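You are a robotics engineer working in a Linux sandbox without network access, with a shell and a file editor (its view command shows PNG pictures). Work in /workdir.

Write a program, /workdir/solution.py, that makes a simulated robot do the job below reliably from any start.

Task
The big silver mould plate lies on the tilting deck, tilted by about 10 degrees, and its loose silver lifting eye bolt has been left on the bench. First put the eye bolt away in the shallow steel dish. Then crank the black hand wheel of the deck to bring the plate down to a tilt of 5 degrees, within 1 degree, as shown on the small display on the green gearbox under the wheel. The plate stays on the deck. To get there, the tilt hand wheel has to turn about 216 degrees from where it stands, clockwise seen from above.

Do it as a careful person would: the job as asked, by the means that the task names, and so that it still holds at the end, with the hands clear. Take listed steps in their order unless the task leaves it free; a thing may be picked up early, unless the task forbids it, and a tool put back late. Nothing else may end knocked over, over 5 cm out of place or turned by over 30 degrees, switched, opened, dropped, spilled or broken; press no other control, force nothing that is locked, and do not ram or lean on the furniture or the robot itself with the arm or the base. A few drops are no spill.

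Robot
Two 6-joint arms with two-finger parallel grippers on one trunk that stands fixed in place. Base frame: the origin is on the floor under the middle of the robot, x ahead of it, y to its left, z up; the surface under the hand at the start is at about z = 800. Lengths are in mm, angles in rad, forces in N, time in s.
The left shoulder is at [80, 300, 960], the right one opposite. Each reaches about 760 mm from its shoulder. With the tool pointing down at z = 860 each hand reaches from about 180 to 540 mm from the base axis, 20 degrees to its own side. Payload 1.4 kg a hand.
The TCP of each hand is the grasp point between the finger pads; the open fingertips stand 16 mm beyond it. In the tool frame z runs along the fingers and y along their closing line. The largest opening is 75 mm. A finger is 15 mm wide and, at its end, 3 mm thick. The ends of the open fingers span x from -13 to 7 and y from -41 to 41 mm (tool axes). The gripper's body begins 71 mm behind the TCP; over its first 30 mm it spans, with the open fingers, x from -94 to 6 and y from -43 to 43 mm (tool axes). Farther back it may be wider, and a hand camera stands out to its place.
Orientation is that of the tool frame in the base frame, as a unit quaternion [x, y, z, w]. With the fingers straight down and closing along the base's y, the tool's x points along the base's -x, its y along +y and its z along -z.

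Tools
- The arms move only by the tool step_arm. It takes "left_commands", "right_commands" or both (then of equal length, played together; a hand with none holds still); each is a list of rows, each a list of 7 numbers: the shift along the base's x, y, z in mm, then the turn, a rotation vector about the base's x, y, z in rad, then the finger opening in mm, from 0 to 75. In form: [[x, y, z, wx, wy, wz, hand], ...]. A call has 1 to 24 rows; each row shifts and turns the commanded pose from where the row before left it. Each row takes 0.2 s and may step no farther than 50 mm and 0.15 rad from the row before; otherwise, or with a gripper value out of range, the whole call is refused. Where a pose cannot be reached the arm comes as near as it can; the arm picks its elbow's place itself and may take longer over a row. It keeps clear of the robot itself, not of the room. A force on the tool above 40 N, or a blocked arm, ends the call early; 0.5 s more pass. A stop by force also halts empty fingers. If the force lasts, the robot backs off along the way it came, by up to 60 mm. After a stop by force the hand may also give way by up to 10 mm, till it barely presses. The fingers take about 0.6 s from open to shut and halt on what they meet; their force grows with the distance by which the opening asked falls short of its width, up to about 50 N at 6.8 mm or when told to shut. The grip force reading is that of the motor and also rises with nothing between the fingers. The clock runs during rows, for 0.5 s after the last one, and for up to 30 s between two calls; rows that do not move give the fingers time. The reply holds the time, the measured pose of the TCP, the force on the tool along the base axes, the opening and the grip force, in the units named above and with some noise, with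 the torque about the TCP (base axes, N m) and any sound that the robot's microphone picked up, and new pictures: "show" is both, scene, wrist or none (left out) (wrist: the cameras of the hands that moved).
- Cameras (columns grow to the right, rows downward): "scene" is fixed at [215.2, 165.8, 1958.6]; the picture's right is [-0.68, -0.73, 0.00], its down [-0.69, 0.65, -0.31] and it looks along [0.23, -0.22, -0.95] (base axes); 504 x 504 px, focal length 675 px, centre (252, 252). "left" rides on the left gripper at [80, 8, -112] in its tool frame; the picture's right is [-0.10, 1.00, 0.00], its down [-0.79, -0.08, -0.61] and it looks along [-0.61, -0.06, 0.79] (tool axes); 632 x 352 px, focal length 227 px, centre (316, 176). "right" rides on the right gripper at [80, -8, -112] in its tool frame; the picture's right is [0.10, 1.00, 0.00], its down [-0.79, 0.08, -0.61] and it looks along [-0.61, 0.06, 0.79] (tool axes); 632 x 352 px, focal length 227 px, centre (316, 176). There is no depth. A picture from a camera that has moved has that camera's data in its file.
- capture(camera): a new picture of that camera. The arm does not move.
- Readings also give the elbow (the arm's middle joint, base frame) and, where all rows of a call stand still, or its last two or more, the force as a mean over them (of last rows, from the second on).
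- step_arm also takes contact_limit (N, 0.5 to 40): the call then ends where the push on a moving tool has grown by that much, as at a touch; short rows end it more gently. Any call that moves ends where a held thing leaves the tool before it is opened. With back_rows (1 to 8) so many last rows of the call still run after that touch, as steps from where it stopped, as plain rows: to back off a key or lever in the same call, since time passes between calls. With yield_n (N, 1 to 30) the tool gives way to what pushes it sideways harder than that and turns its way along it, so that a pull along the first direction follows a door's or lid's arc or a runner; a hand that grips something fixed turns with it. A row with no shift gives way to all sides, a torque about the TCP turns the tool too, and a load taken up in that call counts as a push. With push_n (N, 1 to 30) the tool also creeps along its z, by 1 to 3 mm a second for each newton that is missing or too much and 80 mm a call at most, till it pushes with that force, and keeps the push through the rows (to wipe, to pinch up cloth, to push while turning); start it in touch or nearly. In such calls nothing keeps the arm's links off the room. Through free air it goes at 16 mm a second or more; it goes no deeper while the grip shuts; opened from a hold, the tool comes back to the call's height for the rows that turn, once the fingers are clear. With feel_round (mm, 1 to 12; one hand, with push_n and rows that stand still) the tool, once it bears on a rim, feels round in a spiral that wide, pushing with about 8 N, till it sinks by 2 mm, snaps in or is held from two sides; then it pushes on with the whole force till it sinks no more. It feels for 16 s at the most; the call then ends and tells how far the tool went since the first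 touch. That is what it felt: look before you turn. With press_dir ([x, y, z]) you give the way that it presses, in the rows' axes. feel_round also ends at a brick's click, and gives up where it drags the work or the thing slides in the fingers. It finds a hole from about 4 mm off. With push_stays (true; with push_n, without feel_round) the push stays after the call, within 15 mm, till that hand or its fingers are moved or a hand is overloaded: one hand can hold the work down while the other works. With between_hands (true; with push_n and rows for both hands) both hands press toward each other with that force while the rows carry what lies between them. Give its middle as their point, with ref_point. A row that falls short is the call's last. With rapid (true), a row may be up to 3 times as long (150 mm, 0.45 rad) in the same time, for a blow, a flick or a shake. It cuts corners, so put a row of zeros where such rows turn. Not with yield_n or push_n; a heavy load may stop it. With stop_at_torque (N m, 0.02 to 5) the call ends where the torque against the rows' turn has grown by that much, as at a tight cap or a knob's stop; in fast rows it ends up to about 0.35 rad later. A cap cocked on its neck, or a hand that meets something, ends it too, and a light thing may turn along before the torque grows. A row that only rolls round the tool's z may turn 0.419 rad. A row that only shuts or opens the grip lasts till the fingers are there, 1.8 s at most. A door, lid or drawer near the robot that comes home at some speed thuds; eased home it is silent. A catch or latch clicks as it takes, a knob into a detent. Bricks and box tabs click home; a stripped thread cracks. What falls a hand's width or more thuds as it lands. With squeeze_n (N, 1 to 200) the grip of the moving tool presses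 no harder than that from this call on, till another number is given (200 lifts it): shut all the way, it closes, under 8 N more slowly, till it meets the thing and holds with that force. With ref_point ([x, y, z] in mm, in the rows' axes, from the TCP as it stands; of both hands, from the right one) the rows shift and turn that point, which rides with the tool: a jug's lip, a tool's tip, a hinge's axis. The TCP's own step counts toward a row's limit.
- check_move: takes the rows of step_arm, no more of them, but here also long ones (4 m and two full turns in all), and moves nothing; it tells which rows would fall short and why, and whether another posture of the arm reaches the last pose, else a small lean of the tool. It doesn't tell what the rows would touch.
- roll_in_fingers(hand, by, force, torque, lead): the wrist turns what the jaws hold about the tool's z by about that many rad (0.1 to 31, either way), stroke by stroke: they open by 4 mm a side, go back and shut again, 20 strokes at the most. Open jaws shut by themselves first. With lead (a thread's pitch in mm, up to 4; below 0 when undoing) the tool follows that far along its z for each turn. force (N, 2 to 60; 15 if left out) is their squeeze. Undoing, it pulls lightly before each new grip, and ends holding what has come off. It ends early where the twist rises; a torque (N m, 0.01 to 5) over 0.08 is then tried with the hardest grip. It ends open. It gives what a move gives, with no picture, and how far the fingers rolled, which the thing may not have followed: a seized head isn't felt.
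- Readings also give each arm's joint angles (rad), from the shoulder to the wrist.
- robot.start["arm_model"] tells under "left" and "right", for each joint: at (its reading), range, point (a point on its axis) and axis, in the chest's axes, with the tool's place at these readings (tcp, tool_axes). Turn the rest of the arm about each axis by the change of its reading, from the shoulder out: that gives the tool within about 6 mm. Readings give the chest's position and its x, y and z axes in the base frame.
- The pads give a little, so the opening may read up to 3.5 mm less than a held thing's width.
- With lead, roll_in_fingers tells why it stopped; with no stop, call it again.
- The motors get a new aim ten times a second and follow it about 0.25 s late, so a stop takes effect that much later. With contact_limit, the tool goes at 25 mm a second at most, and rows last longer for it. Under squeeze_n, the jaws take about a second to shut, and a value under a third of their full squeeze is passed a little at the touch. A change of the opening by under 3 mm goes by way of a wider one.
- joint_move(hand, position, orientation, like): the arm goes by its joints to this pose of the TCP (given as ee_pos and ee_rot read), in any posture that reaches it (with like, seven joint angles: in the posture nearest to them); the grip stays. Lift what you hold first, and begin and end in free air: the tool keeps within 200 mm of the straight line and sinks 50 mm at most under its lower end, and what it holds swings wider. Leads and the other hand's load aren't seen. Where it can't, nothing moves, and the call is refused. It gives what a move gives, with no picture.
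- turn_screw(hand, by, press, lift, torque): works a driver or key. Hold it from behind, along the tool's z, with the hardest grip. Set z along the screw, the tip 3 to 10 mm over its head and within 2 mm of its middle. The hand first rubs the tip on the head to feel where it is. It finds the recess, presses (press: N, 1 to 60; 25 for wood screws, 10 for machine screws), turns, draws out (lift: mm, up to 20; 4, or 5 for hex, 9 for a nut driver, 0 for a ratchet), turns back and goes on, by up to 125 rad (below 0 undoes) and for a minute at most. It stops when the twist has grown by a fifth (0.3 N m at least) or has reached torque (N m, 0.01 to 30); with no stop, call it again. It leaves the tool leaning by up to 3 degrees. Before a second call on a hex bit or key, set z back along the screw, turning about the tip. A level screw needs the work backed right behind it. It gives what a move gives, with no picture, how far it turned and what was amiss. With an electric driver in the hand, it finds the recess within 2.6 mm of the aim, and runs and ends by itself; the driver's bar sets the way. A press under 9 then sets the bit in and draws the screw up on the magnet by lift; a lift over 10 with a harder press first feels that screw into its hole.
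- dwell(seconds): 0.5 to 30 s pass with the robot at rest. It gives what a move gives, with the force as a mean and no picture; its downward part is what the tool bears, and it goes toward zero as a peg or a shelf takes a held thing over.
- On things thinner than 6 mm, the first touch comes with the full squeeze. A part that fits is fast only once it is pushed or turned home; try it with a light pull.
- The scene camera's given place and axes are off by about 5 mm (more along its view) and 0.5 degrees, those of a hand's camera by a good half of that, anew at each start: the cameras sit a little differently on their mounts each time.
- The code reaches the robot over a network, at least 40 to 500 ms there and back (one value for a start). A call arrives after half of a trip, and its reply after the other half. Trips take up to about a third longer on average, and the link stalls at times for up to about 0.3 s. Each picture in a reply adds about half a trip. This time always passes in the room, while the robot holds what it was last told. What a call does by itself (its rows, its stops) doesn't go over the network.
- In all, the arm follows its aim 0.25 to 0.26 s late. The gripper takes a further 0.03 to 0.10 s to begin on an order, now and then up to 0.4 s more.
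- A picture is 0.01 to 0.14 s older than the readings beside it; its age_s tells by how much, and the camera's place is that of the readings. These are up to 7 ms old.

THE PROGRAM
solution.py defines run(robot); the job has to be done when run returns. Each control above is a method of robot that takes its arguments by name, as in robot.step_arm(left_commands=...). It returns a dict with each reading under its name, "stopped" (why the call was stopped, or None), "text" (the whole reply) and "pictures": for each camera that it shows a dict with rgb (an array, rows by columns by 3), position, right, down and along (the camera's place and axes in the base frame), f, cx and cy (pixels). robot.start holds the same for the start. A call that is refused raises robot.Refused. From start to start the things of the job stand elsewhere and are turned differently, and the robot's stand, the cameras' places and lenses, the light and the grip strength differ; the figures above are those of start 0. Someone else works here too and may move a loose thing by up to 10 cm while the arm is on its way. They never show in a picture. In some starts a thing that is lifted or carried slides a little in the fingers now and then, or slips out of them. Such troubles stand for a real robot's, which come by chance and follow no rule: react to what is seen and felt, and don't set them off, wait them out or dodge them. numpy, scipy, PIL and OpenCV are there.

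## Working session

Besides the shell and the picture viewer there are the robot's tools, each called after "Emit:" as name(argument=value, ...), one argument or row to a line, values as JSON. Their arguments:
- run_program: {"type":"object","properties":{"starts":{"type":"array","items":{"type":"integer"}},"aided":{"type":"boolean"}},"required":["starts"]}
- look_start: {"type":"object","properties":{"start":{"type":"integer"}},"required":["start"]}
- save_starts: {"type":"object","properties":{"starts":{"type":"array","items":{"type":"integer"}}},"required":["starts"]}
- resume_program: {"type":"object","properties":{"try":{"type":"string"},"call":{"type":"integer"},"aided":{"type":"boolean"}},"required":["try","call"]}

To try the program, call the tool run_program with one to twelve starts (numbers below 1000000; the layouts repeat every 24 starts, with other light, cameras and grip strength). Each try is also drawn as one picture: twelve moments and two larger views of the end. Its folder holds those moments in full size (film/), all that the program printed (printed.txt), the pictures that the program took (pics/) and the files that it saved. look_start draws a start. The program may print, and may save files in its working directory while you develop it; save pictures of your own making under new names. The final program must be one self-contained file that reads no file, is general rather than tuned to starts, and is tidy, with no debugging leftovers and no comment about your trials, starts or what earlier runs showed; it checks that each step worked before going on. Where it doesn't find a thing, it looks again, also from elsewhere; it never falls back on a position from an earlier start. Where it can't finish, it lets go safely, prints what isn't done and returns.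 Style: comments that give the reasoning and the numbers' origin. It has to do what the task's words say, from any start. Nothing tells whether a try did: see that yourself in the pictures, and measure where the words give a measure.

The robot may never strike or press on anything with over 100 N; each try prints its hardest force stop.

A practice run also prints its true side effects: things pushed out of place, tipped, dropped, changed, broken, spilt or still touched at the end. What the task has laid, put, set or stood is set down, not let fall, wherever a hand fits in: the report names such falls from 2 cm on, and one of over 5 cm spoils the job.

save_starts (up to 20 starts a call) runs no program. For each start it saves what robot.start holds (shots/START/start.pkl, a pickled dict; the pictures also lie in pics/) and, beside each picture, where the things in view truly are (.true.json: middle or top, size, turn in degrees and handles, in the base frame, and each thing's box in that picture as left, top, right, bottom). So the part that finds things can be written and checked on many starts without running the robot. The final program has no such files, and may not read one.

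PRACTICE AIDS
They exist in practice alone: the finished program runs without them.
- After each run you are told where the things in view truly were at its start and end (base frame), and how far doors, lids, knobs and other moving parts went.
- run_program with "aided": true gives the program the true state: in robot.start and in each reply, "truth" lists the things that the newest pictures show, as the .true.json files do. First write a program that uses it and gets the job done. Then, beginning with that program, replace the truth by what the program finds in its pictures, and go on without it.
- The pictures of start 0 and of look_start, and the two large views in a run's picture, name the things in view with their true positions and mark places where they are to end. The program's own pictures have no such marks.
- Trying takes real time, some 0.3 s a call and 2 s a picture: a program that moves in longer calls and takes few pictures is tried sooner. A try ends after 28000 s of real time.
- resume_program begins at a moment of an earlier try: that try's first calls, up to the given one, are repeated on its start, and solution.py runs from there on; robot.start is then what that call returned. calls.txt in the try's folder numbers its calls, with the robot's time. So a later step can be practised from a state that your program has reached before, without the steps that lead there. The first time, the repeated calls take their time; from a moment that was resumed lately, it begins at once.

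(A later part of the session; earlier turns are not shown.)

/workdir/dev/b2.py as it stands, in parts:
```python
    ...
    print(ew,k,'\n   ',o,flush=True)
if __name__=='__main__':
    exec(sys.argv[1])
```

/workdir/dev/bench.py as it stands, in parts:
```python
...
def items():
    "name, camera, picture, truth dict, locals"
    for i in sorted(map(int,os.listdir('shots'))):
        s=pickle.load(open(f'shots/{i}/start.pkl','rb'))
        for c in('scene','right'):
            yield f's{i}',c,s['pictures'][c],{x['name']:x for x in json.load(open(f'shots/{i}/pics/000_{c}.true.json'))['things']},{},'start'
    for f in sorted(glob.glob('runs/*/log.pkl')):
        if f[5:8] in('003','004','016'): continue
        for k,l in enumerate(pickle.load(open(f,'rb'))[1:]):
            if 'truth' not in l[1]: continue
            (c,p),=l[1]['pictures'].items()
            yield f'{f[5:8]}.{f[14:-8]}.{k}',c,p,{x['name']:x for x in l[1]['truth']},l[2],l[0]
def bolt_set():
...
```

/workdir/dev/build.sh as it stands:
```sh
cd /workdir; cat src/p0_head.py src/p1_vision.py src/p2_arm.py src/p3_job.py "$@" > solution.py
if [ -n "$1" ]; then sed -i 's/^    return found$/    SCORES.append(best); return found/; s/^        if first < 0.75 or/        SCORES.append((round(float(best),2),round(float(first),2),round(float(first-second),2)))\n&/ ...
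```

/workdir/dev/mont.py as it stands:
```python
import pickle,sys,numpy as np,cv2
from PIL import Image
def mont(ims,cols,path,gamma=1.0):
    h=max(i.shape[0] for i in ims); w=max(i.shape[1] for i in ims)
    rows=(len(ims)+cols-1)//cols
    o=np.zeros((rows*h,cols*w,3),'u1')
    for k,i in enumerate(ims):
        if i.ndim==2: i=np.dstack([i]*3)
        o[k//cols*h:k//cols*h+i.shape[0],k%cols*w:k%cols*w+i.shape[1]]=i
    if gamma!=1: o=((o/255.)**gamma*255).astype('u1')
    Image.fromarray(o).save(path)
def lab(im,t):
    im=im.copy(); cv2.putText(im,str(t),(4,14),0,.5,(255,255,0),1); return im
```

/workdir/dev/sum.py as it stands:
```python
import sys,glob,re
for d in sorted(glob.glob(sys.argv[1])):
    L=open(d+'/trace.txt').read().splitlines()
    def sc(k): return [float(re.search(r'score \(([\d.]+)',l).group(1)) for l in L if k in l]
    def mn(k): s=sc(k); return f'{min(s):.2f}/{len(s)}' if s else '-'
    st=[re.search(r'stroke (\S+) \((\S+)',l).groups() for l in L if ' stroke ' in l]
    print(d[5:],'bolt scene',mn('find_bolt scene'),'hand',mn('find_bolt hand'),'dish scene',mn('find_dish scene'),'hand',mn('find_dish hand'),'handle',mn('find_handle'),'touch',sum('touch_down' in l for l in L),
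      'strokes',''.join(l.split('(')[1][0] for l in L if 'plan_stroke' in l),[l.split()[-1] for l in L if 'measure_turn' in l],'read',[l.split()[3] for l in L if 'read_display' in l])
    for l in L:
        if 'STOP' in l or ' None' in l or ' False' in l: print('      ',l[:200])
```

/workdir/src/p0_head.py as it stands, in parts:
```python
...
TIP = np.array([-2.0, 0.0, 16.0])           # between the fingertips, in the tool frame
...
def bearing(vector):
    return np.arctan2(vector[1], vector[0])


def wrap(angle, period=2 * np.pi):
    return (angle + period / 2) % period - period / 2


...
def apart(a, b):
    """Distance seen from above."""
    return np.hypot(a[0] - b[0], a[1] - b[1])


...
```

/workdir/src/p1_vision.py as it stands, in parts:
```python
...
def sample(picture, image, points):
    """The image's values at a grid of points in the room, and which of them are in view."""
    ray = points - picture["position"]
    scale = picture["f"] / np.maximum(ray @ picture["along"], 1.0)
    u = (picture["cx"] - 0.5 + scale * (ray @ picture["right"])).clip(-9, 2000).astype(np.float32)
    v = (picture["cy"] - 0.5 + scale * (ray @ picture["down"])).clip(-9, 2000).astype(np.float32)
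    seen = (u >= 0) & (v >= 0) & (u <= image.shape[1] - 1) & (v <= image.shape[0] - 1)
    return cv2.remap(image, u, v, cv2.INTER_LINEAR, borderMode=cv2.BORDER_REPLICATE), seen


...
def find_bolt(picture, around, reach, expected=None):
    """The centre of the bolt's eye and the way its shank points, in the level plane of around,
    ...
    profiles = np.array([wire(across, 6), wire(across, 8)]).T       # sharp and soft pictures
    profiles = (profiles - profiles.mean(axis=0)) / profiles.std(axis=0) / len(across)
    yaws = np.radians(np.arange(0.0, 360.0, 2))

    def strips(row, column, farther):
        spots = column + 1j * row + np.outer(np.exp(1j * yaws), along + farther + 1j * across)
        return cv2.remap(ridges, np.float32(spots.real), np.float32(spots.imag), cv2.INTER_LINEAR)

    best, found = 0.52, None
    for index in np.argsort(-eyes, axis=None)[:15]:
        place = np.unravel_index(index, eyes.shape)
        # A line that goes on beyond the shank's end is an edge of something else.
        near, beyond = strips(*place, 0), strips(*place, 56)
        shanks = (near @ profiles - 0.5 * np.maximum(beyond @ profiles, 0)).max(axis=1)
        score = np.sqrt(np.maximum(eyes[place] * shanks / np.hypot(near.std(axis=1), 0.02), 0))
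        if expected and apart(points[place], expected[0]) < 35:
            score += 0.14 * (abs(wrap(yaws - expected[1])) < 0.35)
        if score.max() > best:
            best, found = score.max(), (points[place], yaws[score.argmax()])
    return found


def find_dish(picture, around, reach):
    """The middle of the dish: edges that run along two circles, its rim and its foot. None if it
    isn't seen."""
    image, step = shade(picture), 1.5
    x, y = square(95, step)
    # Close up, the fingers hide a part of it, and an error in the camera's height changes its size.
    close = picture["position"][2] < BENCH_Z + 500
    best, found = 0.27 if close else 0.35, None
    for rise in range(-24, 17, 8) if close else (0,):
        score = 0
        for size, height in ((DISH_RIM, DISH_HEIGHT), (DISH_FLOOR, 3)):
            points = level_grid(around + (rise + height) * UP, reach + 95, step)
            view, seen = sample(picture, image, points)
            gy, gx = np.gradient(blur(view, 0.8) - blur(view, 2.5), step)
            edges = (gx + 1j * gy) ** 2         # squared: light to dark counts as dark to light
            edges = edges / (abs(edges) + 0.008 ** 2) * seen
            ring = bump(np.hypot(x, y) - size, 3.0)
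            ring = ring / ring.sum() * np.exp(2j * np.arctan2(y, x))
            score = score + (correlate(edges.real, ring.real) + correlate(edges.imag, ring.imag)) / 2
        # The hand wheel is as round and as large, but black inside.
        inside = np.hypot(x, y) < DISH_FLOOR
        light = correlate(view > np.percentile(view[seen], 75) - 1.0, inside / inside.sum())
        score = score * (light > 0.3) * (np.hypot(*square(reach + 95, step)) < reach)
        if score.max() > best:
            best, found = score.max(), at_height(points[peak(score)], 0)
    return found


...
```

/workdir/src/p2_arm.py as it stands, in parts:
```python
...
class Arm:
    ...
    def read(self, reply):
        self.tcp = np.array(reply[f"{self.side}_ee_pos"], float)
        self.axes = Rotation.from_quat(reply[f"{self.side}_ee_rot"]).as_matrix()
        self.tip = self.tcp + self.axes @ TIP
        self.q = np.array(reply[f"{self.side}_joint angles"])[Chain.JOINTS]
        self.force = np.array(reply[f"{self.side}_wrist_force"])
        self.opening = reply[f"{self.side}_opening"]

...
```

Emit:
run_program(
  starts=[12,14,15,16,18,19,20,21,22,23],
  aided=true,
)

```text
start 12: the program ran to its end; ended at 175 s after 105 calls; force stops 0; side effects: none; picture: runs/023_start12/film.png
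truly, at the start (base frame, mm): eye bolt middle [286.0, -110.0, 804.0], turned -169.0 degrees; steel parts dish middle [455.0, -107.0, 821.0], turned 103.0 degrees; tilt hand wheel middle [596.0, 5.0, 1021.0], turned to 455.7 degrees (shut 0.0, open 2160.0)
truly, at the end (base frame, mm): eye bolt middle [456.0, -104.0, 818.0], turned -19.0 degrees; steel parts dish middle [455.0, -107.0, 821.0], turned 103.0 degrees; tilt hand wheel middle [600.0, 24.0, 1021.0], turned to 239.4 degrees (shut 0.0, open 2160.0)
truly, parts that move: tilt hand wheel turns from 0 (shut) to 2160 (open) degrees: 455.7 at the start, 239.4 to 455.7 on the way, 239.4 at the end
The eye bolt lies in the dish.
The display shows 5.0 degrees.

start 14: the program ran to its end; ended at 175 s after 133 calls; force stops 0; side effects: none; picture: runs/023_start14/film.png
truly, at the start (base frame, mm): eye bolt middle [280.0, 60.0, 804.0], turned -81.0 degrees; steel parts dish middle [549.0, -151.0, 821.0], turned 120.0 degrees; tilt hand wheel middle [596.0, 105.0, 1021.0], turned to 455.7 degrees (shut 0.0, open 2160.0)
truly, at the end (base frame, mm): eye bolt middle [553.0, -142.0, 818.0], turned -117.0 degrees; steel parts dish middle [549.0, -151.0, 821.0], turned 120.0 degrees; tilt hand wheel middle [600.0, 124.0, 1021.0], turned to 241.6 degrees (shut 0.0, open 2160.0)
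truly, parts that move: tilt hand wheel turns from 0 (shut) to 2160 (open) degrees: 455.7 at the start, 241.6 to 455.7 on the way, 241.6 at the end
The eye bolt lies in the dish.
The display shows 5.0 degrees.

start 15: the program ran to its end; ended at 137 s after 96 calls; force stops 0; side effects: none; picture: runs/023_start15/film.png
truly, at the start (base frame, mm): eye bolt middle [265.0, -78.0, 804.0], turned -17.0 degrees; steel parts dish middle [490.0, -159.0, 821.0], turned -29.0 degrees; tilt hand wheel middle [546.0, 5.0, 1021.0], turned to 455.7 degrees (shut 0.0, open 2160.0); tilting deck middle [769.0, 480.0, 889.0], turned to 9.5 degrees (shut 0.0, open 45.0); mould plate middle [775.0, 484.0, 993.0], turned -90.0 degrees
truly, at the end (base frame, mm): eye bolt middle [496.0, -167.0, 818.0], turned -7.0 degrees; steel parts dish middle [490.0, -159.0, 821.0], turned -29.0 degrees; tilt hand wheel middle [550.0, 24.0, 1021.0], turned to 240.4 degrees (shut 0.0, open 2160.0)
truly, parts that move: tilt hand wheel turns from 0 (shut) to 2160 (open) degrees: 455.7 at the start, 240.4 to 455.7 on the way, 240.4 at the end; tilting deck turns from 0 (shut) to 45 (open) degrees: 9.5 at the start, 9.5 to 9.5 on the way, 9.5 at the end
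The eye bolt lies in the dish.
The display shows 5.0 degrees.

start 16: the program ran to its end; ended at 171 s after 101 calls; force stops 0; side effects: none; picture: runs/023_start16/film.png
truly, at the start (base frame, mm): eye bolt middle [301.0, -89.0, 804.0], turned 113.0 degrees; steel parts dish middle [460.0, -197.0, 821.0], turned -25.0 degrees; tilt hand wheel middle [596.0, 5.0, 1021.0], turned to 455.7 degrees (shut 0.0, open 2160.0)
truly, at the end (base frame, mm): eye bolt middle [467.0, -190.0, 818.0], turned 84.0 degrees; steel parts dish middle [460.0, -197.0, 821.0], turned -25.0 degrees; tilt hand wheel middle [600.0, 24.0, 1021.0], turned to 238.7 degrees (shut 0.0, open 2160.0)
truly, parts that move: tilt hand wheel turns from 0 (shut) to 2160 (open) degrees: 455.7 at the start, 238.7 to 455.7 on the way, 238.7 at the end
The eye bolt lies in the dish.
The display shows 5.0 degrees.

start 18: the program ran to its end; ended at 164 s after 94 calls; force stops 0; side effects: none; picture: runs/023_start18/film.png
truly, at the start (base frame, mm): eye bolt middle [382.0, -160.0, 804.0], turned 142.0 degrees; steel parts dish middle [547.0, -115.0, 821.0], turned -170.0 degrees; tilt hand wheel middle [546.0, 5.0, 1021.0], turned to 455.7 degrees (shut 0.0, open 2160.0); tilting deck middle [769.0, 480.0, 889.0], turned to 9.5 degrees (shut 0.0, open 45.0); mould plate middle [775.0, 484.0, 993.0], turned -90.0 degrees
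truly, at the end (base frame, mm): eye bolt middle [560.0, -125.0, 818.0], turned -160.0 degrees; steel parts dish middle [547.0, -115.0, 821.0], turned -170.0 degrees; tilt hand wheel middle [550.0, 24.0, 1021.0], turned to 239.2 degrees (shut 0.0, open 2160.0)
truly, parts that move: tilt hand wheel turns from 0 (shut) to 2160 (open) degrees: 455.7 at the start, 239.2 to 455.7 on the way, 239.2 at the end; tilting deck turns from 0 (shut) to 45 (open) degrees: 9.5 at the start, 9.5 to 9.5 on the way, 9.5 at the end
The eye bolt lies in the dish.
The display shows 5.0 degrees.

start 19: the program ran to its end; ended at 85 s after 76 calls; force stops 0; side effects: dish was pushed out of place; picture: runs/023_start19/film.png
truly, at the start (base frame, mm): eye bolt middle [340.0, -47.0, 804.0], turned -4.0 degrees; steel parts dish middle [380.0, -219.0, 821.0], turned -18.0 degrees; tilt hand wheel middle [596.0, 5.0, 1021.0], turned to 455.7 degrees (shut 0.0, open 2160.0)
truly, at the end (base frame, mm): eye bolt middle [340.0, -47.0, 804.0], turned -4.0 degrees; steel parts dish middle [516.0, -732.0, 821.0], turned -45.0 degrees; tilt hand wheel middle [596.0, 5.0, 1021.0], turned to 455.7 degrees (shut 0.0, open 2160.0)
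truly, parts that move: tilt hand wheel turns from 0 (shut) to 2160 (open) degrees: 455.7 at the start, 455.7 to 455.7 on the way, 455.7 at the end; tester plunger slides from 0 (shut) to 62 (open) mm: -0 at the start, -0 to -0 on the way, -0 at the end
Not done: put the eye bolt into the dish, then crank the deck to 5 degrees; the dish stands where the hand can't get at it.

start 20: the program ran to its end; ended at 150 s after 111 calls; force stops 0; side effects: none; picture: runs/023_start20/film.png
truly, at the start (base frame, mm): eye bolt middle [281.0, -106.0, 804.0], turned 118.0 degrees; steel parts dish middle [429.0, -69.0, 821.0], turned -161.0 degrees; tilt hand wheel middle [596.0, 5.0, 1021.0], turned to 455.7 degrees (shut 0.0, open 2160.0)
truly, at the end (base frame, mm): eye bolt middle [423.0, -52.0, 818.0], turned 101.0 degrees; steel parts dish middle [429.0, -69.0, 821.0], turned -160.0 degrees; tilt hand wheel middle [600.0, 24.0, 1021.0], turned to 239.7 degrees (shut 0.0, open 2160.0)
truly, parts that move: tilt hand wheel turns from 0 (shut) to 2160 (open) degrees: 455.7 at the start, 239.7 to 455.7 on the way, 239.7 at the end
The eye bolt lies in the dish.
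The display shows 5.0 degrees.

start 21: the program ran to its end; ended at 131 s after 102 calls; force stops 0; side effects: none; picture: runs/023_start21/film.png
truly, at the start (base frame, mm): eye bolt middle [353.0, 28.0, 804.0], turned -156.0 degrees; steel parts dish middle [362.0, -132.0, 821.0], turned -50.0 degrees; tilt hand wheel middle [546.0, 105.0, 1021.0], turned to 455.7 degrees (shut 0.0, open 2160.0)
truly, at the end (base frame, mm): eye bolt middle [371.0, -131.0, 818.0], turned -150.0 degrees; steel parts dish middle [362.0, -132.0, 821.0], turned -50.0 degrees; tilt hand wheel middle [550.0, 124.0, 1021.0], turned to 241.9 degrees (shut 0.0, open 2160.0)
truly, parts that move: tilt hand wheel turns from 0 (shut) to 2160 (open) degrees: 455.7 at the start, 241.9 to 455.7 on the way, 241.9 at the end
The eye bolt lies in the dish.
The display shows 5.0 degrees.

start 22: the program ran to its end; ended at 212 s after 150 calls; force stops 0; side effects: none; picture: runs/023_start22/film.png
truly, at the start (base frame, mm): eye bolt middle [340.0, -45.0, 804.0], turned -140.0 degrees; steel parts dish middle [548.0, -304.0, 821.0], turned 81.0 degrees; tilt hand wheel middle [646.0, 5.0, 1021.0], turned to 455.7 degrees (shut 0.0, open 2160.0)
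truly, at the end (base frame, mm): eye bolt middle [567.0, -299.0, 818.0], turned -158.0 degrees; steel parts dish middle [548.0, -304.0, 821.0], turned 81.0 degrees; tilt hand wheel middle [650.0, 24.0, 1021.0], turned to 238.4 degrees (shut 0.0, open 2160.0)
truly, parts that move: tilt hand wheel turns from 0 (shut) to 2160 (open) degrees: 455.7 at the start, 238.4 to 455.7 on the way, 238.4 at the end
The eye bolt lies in the dish.
The display shows 5.0 degrees.

start 23: the program ran to its end; ended at 155 s after 108 calls; force stops 0; side effects: none; picture: runs/023_start23/film.png
truly, at the start (base frame, mm): eye bolt middle [330.0, -16.0, 804.0], turned -118.0 degrees; steel parts dish middle [522.0, -225.0, 821.0], turned 142.0 degrees; tilt hand wheel middle [546.0, 105.0, 1021.0], turned to 455.7 degrees (shut 0.0, open 2160.0)
truly, at the end (base frame, mm): eye bolt middle [527.0, -227.0, 818.0], turned -127.0 degrees; steel parts dish middle [522.0, -225.0, 821.0], turned 142.0 degrees; tilt hand wheel middle [550.0, 124.0, 1021.0], turned to 240.3 degrees (shut 0.0, open 2160.0)
truly, parts that move: tilt hand wheel turns from 0 (shut) to 2160 (open) degrees: 455.7 at the start, 240.3 to 455.7 on the way, 240.3 at the end
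The eye bolt lies in the dish.
The display shows 5.0 degrees.
```

```bash
cd /workdir && cut -c1-180 runs/023_start19/trace.txt; python dev/sum.py 'runs/023_*' | grep -v "^       " ; python - <<'E'
import pickle,sys; sys.path.insert(0,'dev')
from mont import *
L=pickle.load(open('runs/023_start19/log.pkl','rb'))
ims=[lab(cv2.resize(p['rgb'],None,fx=.7,fy=.7),f'{k} {t}') for k,(t,r,l) in enumerate(L[1:13]) for c,p in r['pictures'].items()]
mont(ims,3,'view/a.png')
E
```

```text
   3.5     find_wheel scene ([ 593.5    8.5 1028. ] [ 600.  -52. 1087.]) score () true (455.70)
   3.5     find_dish scene [ 381. -232.  800.] score (0.62) true ((380.00 -219.00 821.00))
   3.5     find_bolt scene ([311. -54. 805.] 6.21) score (0.77) true ((340.00 -47.00 804.00) -4.00)
   3.5 plan_grasp [356.9 -57.2 800.   -0.1   0.3] 
   8.5     find_bolt hand ([314.9 -33.5 805. ] 6.25) score (0.94) true ((340.00 -47.00 804.00) -4.00)
  13.4     find_bolt hand ([311.1 -33.1 805. ] 6.21) score (0.98) true ((340.00 -47.00 804.00) -4.00)
  20.6 touch_down True ([356.8 -35.2 809.6] [3.5 2.3 2.8])
  20.6     find_bolt hand ([302.8 -34.2 814.6] 6.25) score (0.70) true ((340.00 -47.00 804.00) -4.00)
  22.6 pick True (6.00 [359.1 -47.2 829.4])
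  32.2 carry True ([ 411.  -225.6  884.4    0.2    0.4] [ 407.1 -225.2  885.2] 4.40)
  32.2     find_dish hand [ 433.5 -295.   800. ] score (0.37) true ((414.00 -289.00 852.00))
  37.2 carry True ([ 464.1 -294.6  884.4    0.     0.4] [ 462.8 -293.4  884. ] 4.40)
  37.2     find_dish hand [ 477.  -365.5  800. ] score (0.36) true ((457.00 -354.00 851.00))
  42.2 carry True ([ 507.3 -370.2  884.4   -0.2    0.4] [ 506.4 -369.2  883. ] 4.40)
  42.2     find_dish hand [ 508.5 -443.5  800. ] score (0.38) true ((491.00 -425.00 850.00))
  47.3 carry True ([ 537.7 -452.8  884.4   -0.3    0.4] [ 536.3 -451.3  883.5] 4.40)
  47.3     find_dish hand [ 525. -526.  800.] score (0.38) true ((512.00 -501.00 850.00))
  52.7 carry True ([ 552.6 -539.4  884.4   -0.5    0.4] [ 551.6 -536.5  884.3] 4.40)
  52.7     find_dish hand [ 531.  -608.5  800. ] score (0.39) true ((519.00 -579.00 849.00))
  59.7 carry True ([ 556.6 -625.3  895.3   -0.6    0.6] [ 556.6 -624.3  896.8] 4.40)
  59.7     find_dish hand [ 534.  -698.5  800. ] score (0.33) true ((514.00 -657.00 853.00))
  70.4 carry True ([ 557.5 -718.2  906.3   -0.7    0.7] [ 538.4 -702.7  893.6] 4.40)
  70.4     find_dish hand [ 514.5 -775.   800. ] score (0.29) true ((496.00 -733.00 850.00))
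  79.4 touch_down True ([ 540.9 -705.   886.1] [-3.4  3.  -3.7])
023_start12 bolt scene 0.76/3 hand 0.73/5 dish scene 0.56/3 hand 0.49/1 handle 0.95/8 touch 2 strokes llll ['-1.26', '-1.17', '-1.17', '-0.16'] read ['9.50', '5.00']
023_start14 bolt scene 0.76/3 hand 0.70/6 dish scene 0.52/3 hand 0.44/2 handle 0.96/6 touch 5 strokes lll ['-1.39', '-1.21', '-1.10'] read ['9.50', '5.00']
023_start15 bolt scene 0.76/3 hand 0.88/3 dish scene 0.62/3 hand 0.41/2 handle 0.94/6 touch 2 strokes llr ['-1.40', '-1.00', '-1.33'] read ['9.50', '5.00']
023_start16 bolt scene 0.75/3 hand 0.77/4 dish scene 0.57/3 hand 0.39/1 handle 0.93/8 touch 2 strokes llll ['-1.27', '-1.13', '-1.08', '-0.28'] read ['9.50', '5.00']
023_start18 bolt scene 0.80/3 hand 0.79/3 dish scene 0.50/3 hand 0.45/2 handle 0.93/6 touch 2 strokes llr ['-1.44', '-1.01', '-1.29'] read ['9.50', '5.00']
023_start19 bolt scene 0.77/1 hand 0.70/3 dish scene 0.62/1 hand 0.29/7 handle - touch 2 strokes  [] read []
023_start20 bolt scene 0.75/3 hand 0.82/3 dish scene 0.68/3 hand 0.32/3 handle 0.95/8 touch 2 strokes llll ['-1.21', '-1.11', '-1.14', '-0.28'] read ['9.50', '5.00']
023_start21 bolt scene 0.79/3 hand 0.74/4 dish scene 0.65/3 hand 0.43/2 handle 0.95/6 touch 3 strokes lll ['-1.47', '-1.09', '-1.14'] read ['9.50', '5.00']
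023_start22 bolt scene 0.76/4 hand 0.52/9 dish scene 0.60/4 hand 0.50/1 handle 0.93/8 touch 6 strokes rrll ['-1.19', '-1.13', '-1.00', '-0.42'] read ['9.50', '5.00']
023_start23 bolt scene 0.74/3 hand 0.62/4 dish scene 0.58/3 hand 0.47/2 handle 0.95/6 touch 3 strokes lll ['-1.44', '-1.17', '-1.12'] read ['9.50', '5.00']
```

View /workdir/view/a.png

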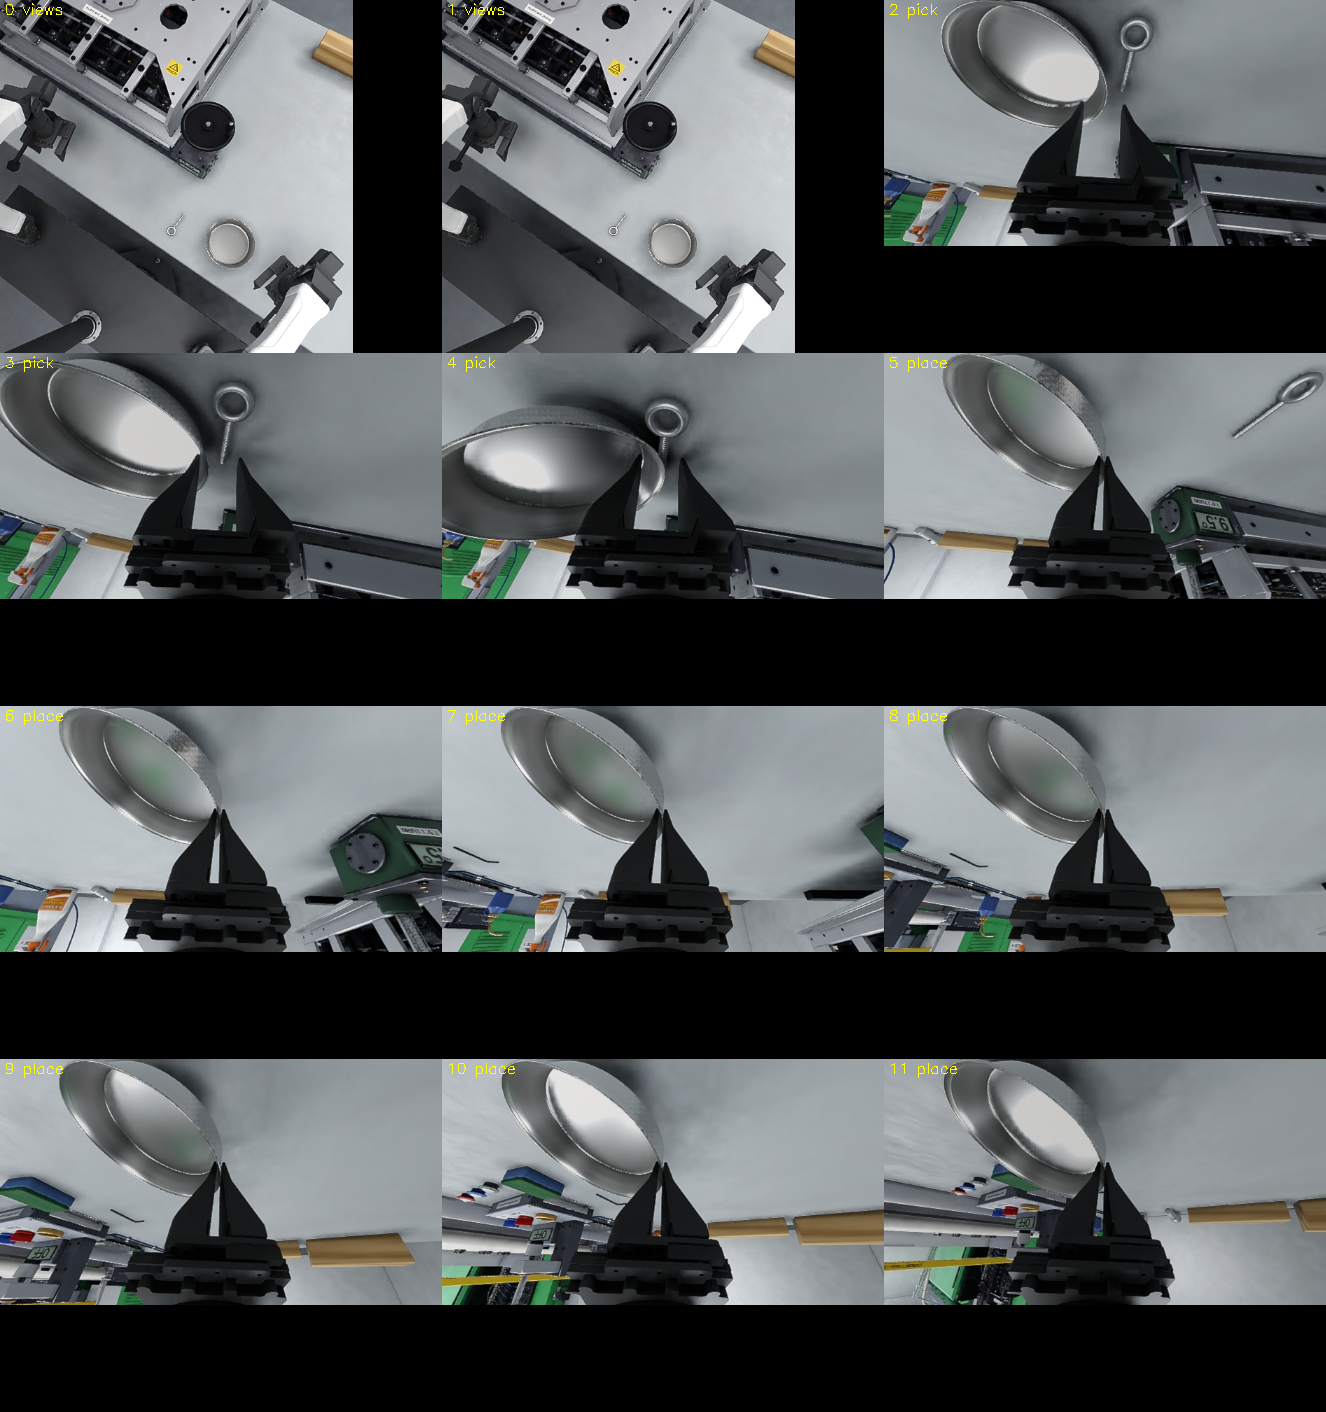

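```bash
cd /workdir && python - <<'E'
import pickle,glob,numpy as np
np.set_printoptions(precision=1,suppress=True,linewidth=170)
L=pickle.load(open('runs/023_start19/log.pkl','rb'))
for t,r,l in L[:7]:
    print(t,[(x['centre'],x['yaw'],x['tilt']) for x in r['truth'] if 'dish' in x['name']])
for s in pickle.load(open('runs/023_start19/steps.pkl','rb'))[:22]: print(s[0],s[1],s[2][1:4],np.array(s[3]),np.array(s[5]),s[6])
print()
for f in sorted(glob.glob('runs/0[12][139]_*/log.pkl')):
    if f[5:8] not in('019','021','023'): continue
    L=pickle.load(open(f,'rb')); out=[]
    for name in('steel parts dish','eye bolt'):
        last=None
        for k,(t,r,l) in enumerate(L):
            x=[x for x in r['truth'] if x['name']==name]
            if not x or (name=='eye bolt' and t not in('start','views','pick')): continue
            c=np.array(x[0]['centre'])
            if last is not None and np.linalg.norm(c-last)>(3 if 'dish' in name else 35) and (t=='pick' or 'dish' in name) : out.append(f"{name[-4:]} {k}{t} {last[:2]}->{c[:2]}")
            last=c
    if out: print(f[5:-8],out[:3])
E
```

```text
start [([380.0, -219.0, 821.0], -18.0, 0)]
views [([380.0, -219.0, 821.0], -18.0, 0)]
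views [([380.0, -219.0, 821.0], -18.0, 0)]
pick [([354.0, -142.0, 821.0], -19.0, 0)]
pick [([355.0, -134.0, 825.0], -18.0, 5)]
pick [([360.0, -118.0, 839.0], -11.0, 30)]
place [([414.0, -289.0, 852.0], 1.0, 19)]
1.7 left ['move', 'travel', 'park'] [289.3 371.1 947.1] [ 0.3 -1.4  0.3] 75.0
3.5 right ['move', 'travel', 'park'] [ 289.7 -369.8  946.5] [ 3.3 -1.3  0.9] 75.1
8.5 right ['move', 'travel', 'pick'] [347.6 -58.  877.5] [-4.8 -5.6 -0.1] 36.0
10.6 right ['move', 'pick', 'f'] [354.  -44.2 841.8] [-4.8 -6.6  2.1] 35.9
11.5 right ['move', 'shift', 'settle'] [353.2 -43.5 838.4] [-2.3 -7.1  3.2] 36.5
12.5 right ['move', 'shift', 'settle'] [353.1 -38.5 838.3] [-2.2 -7.1  2. ] 36.5
13.4 right ['move', 'shift', 'settle'] [352.8 -35.7 838.2] [-2.4 -7.6  1.5] 36.5
14.9 right ['move', 'pick', 'f'] [352.4 -30.2 829. ] [-1.7 -3.6  2.9] 36.4
15.8 right ['move', 'shift', 'settle'] [353.2 -29.6 826.3] [4.3 4.  3.1] 36.4
16.8 right ['move', 'shift', 'settle'] [352.7 -30.  826.6] [3.6 2.4 3.4] 36.4
17.7 right ['move', 'shift', 'settle'] [349.1 -33.6 824.3] [3.  0.5 2.6] 36.4
18.7 right ['move', 'shift', 'touch_down'] [349.1 -33.7 823.8] [3.5 1.7 4.1] 36.0
19.6 right ['move', 'shift', 'touch_down'] [349.2 -33.9 823.3] [2.6 2.3 6.9] 36.0
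20.6 right ['move', 'shift', 'touch_down'] [349.2 -33.9 823.8] [3.5 2.3 2.8] 36.0
22.6 right ['set_grip', 'pick', 'f'] [351.  -45.4 843.2] [-2.4 -1.8 13.5] 6.0
24.2 right ['move', 'shift', 'carry'] [345.4 -38.8 863.9] [ 1.5 -0.9 -3.4] 4.4
25.1 right ['move', 'shift', 'settle'] [347.  -31.3 872.8] [-2.6 -1.7 -5.9] 4.4
26.3 right ['move', 'shift', 'settle'] [352.7 -40.9 885.2] [ 0.5  1.  -5.3] 4.4
27.2 right ['move', 'shift', 'settle'] [350.8 -46.6 894.7] [-0.2  1.3 -5.5] 4.4
28.6 right ['move', 'carry', 'f'] [ 365.9 -106.7  901.2] [ 4.1  3.2 -1.9] 4.4
29.9 right ['move', 'carry', 'f'] [ 379.5 -164.7  898. ] [ 6.   2.4 -2.8] 4.4
31.3 right ['move', 'carry', 'f'] [ 397.  -225.6  896.5] [ 5.   0.8 -2.7] 4.4

019_start0 ['bolt 4pick [ 334. -109.]->[ 269. -136.]']
021_start5 ['bolt 5pick [266.  21.]->[314. -57.]']
023_start12 ['bolt 3pick [ 286. -110.]->[297. -49.]']
023_start16 ['bolt 3pick [301. -89.]->[291. -32.]']
023_start19 ['dish 3pick [ 380. -219.]->[ 354. -142.]', 'dish 4pick [ 354. -142.]->[ 355. -134.]', 'dish 5pick [ 355. -134.]->[ 360. -118.]']
```

```bash
cd /workdir && cat > dev/h1.py <<'E'
import sys,pickle,glob; sys.path.insert(0,'dev'); sys.path.insert(0,'.')
from mont import *
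src=open('src/p0_head.py').read()+open('src/p1_vision.py').read().replace('    return found\n','    SCORES.append(best); return found\n').replace('best, found = 0.52, None','best, found = 0.3, None').replace('0.27 if close','0.1 if close')
SCORES=[]; exec(src)
def logs(pat='runs/0[12][0-9]_*'):
    for f in sorted(glob.glob(pat+'/log.pkl')):
        if int(f[5:8])<19: continue
        for k,(t,r,l) in enumerate(pickle.load(open(f,'rb'))[1:]):
            (c,p),=r['pictures'].items(); yield f'{f[5:8]}.{f[14:-8]}.{k}',t,c,p,{x['name']:x for x in r.get('truth',[])},l
if __name__=='__main__':
    ims=[];near=[];far=[];S=[]
    for n,t,c,p,T,l in logs():
        if t!='pick': continue
        tip=p['position']+ (np.array([p['right'],p['down'],p['along']]).T@np.array([[.10,1,0],[-.79,.08,-.61],[-.61,.06,.79]]))@(TIP-[80,-8,-112])
        b=find_bolt(p,np.r_[tip[:2],l['bench']+5],160); S.append(SCORES[-1])
        if SCORES[-1]<.54: ims.append(lab(cv2.resize(p['rgb'],None,fx=.7,fy=.7),f'{n} h{l["height"]} {SCORES[-1]:.2f}'))
        d=find_dish(p,np.r_[tip[:2],l['bench']],190); s=SCORES[-1]
        td=T.get('steel parts dish')
        if td and apart(td['centre'],tip)<200: near.append(f"{n} h{l['height']:.0f} dist {apart(td['centre'],tip):.0f} dir {np.degrees(wrap(bearing(np.array(td['centre'])-tip)-bearing(p['along']))):.0f} score {s:.2f} err {apart(d,td['centre']) if d is not None else -1:.0f}")
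        elif not td or d is None or apart(d,td['centre'])>50: far.append((round(float(s),2),n))
    print(*near,sep='\n'); print(sorted(far)[::-1][:10],len(far)); print(np.percentile(S,[0,5,10,25,50]).round(2))
    mont(ims[:15],3,'view/a.png')
E
python dev/h1.py; python - <<'E'
import pickle,glob,numpy as np
for f in sorted(glob.glob('/workdir/runs/02[13]_*/steps.pkl')):
    S=pickle.load(open(f,'rb')); runs=[];cur=[]
    for a,b in zip(S,S[1:]):
        if 'touch_down' in b[2]: cur.append((a[3][2]-b[3][2],b[5][2]))
        elif cur: runs.append(cur); cur=[]
    print(f[14:-10],' | '.join(' '.join(f'{F:.0f}' if s<1.5 else '.' for s,F in r[:-1]) for r in runs))
E
```

```text
019.13.2 h64 dist 178 dir -91 score 0.41 err 14
019.13.3 h24 dist 195 dir -95 score 0.23 err 7
019.13.4 h0 dist 195 dir -92 score 0.22 err 265
019.13.6 h64 dist 186 dir -82 score 0.40 err 10
019.17.2 h64 dist 168 dir 153 score 0.23 err 249
019.17.3 h24 dist 167 dir 154 score 0.24 err 244
019.17.4 h0 dist 169 dir 157 score 0.22 err 157
019.6.2 h64 dist 126 dir -4 score 0.28 err 160
019.6.3 h64 dist 139 dir -12 score 0.25 err 158
019.6.4 h24 dist 143 dir -12 score 0.21 err 61
019.6.5 h0 dist 142 dir -12 score 0.20 err 178
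019.6.6 h0 dist 149 dir -9 score 0.22 err 160
019.6.7 h0 dist 157 dir -12 score 0.20 err 50
021.11.2 h64 dist 147 dir -50 score 0.46 err 6
021.11.3 h24 dist 157 dir -50 score 0.27 err 13
021.11.4 h0 dist 154 dir -50 score 0.28 err 9
021.4.2 h64 dist 172 dir -109 score 0.36 err 35
021.4.3 h24 dist 170 dir -111 score 0.30 err 33
021.4.4 h0 dist 171 dir -112 score 0.25 err 49
021.5.2 h64 dist 181 dir -62 score 0.35 err 17
021.5.3 h64 dist 183 dir -81 score 0.35 err 22
021.5.4 h24 dist 186 dir -77 score 0.22 err 22
021.5.5 h64 dist 127 dir -83 score 0.42 err 10
021.5.6 h24 dist 125 dir -92 score 0.25 err 91
021.5.7 h0 dist 129 dir -94 score 0.22 err 28
021.5.8 h24 dist 129 dir -85 score 0.30 err 65
021.5.9 h0 dist 128 dir -87 score 0.20 err 53
023.12.2 h64 dist 181 dir -12 score 0.27 err 188
023.12.3 h64 dist 173 dir 3 score 0.23 err 10
023.12.4 h64 dist 182 dir -170 score 0.20 err 255
023.12.5 h24 dist 194 dir -170 score 0.21 err 246
023.12.6 h0 dist 193 dir -170 score 0.21 err 233
023.18.2 h64 dist 175 dir 47 score 0.43 err 14
023.18.3 h24 dist 180 dir 48 score 0.23 err 18
023.18.4 h0 dist 177 dir 47 score 0.24 err 139
023.19.2 h64 dist 83 dir -91 score 0.61 err 11
023.19.3 h24 dist 97 dir -92 score 0.53 err 14
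023.19.4 h0 dist 82 dir -86 score 0.24 err 6
023.20.2 h64 dist 161 dir -113 score 0.28 err 31
023.20.3 h24 dist 156 dir -113 score 0.30 err 25
023.20.4 h0 dist 156 dir -114 score 0.24 err 29
023.21.2 h64 dist 145 dir -112 score 0.36 err 12
023.21.3 h24 dist 160 dir -111 score 0.30 err 8
023.21.4 h0 dist 163 dir -112 score 0.26 err 31
023.21.5 h0 dist 160 dir -109 score 0.26 err 13
[(0.29, '021.1.2'), (0.27, '023.22.6'), (0.27, '023.22.5'), (0.27, '023.22.11'), (0.26, '023.22.4'), (0.26, '023.22.10'), (0.25, '021.9.8'), (0.25, '021.9.7'), (0.25, '021.9.2'), (0.25, '019.0.6')] 73
[0.38 0.47 0.53 0.61 0.67]
021_start1 . . 4 6 7 | 1 . . . . . . . . . . . 4 6 6
021_start10 . . 10 | -0 2 . . . 7 | . . . . . . . . . . . 5 5 7
021_start11 . . 6 10 | 0 . . . . . . . . . . . . . 4 5 7
021_start2 . . 8 | . 2 . . . 9 | 0 -0 0 | . -0 . . . 2 . . . . . . . . 3 3 4
021_start3 . . 5 9 | . . 7 | . . 6 8 | . . 6 9 | 1 . . . . . . . . . . . 3 3 6
021_start4 . . 5 6 8 | . . . . . . . . . . . . 5 8
021_start5 . 6 8 | . . . 5 7 | 1 . . . . . . . . . . 3 6 8
021_start7 . . . 6 8 | . 3 . . . . . . . . . . 5 7
021_start8 . 6 7 | 0 1 2 . . . 5 8
021_start9 . 6 10 | . . . . . 7 | . 7 | 1 . . . 4 11 | 1 2 . . . . . 1 . . . . . . 5 7
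023_start12 . . . 6 7 | . . . . . . . . . . . . 5 6 8
023_start14 . . 5 8 | -1 1 1 | . . 0 2 . . . . 6 7 | 2 . . . 4 8 | . . . . . . . . . . 0 . . 4 6 7
023_start15 . . . 6 11 | . . . . . . . . . . . 4 6 8
023_start16 . . 6 8 | . . . . . . . . . . . . 5 5 8
023_start18 . . . 8 | . . . . . . . . . . . . 4 4 7
023_start19 4 7 | -5 -3 . . -1 0 2
023_start20 . . 5 9 | . . . 1 . . . . . . . . . . 5 5 9
023_start21 . . 3 7 | . . . 1 . . 5 6 8 | . . . . . . . . . . . . 6 7
023_start22 . . 7 | 0 -0 . . . . 5 9 | -0 0 2 | . . 6 10 | 1 2 . . . 6 9 | 2 . . . . . . . . . . . 4 7
023_start23 . 6 8 | . . . 1 . 4 7 | 2 . . . . . 1 . . . . . . . 4 6 8
```

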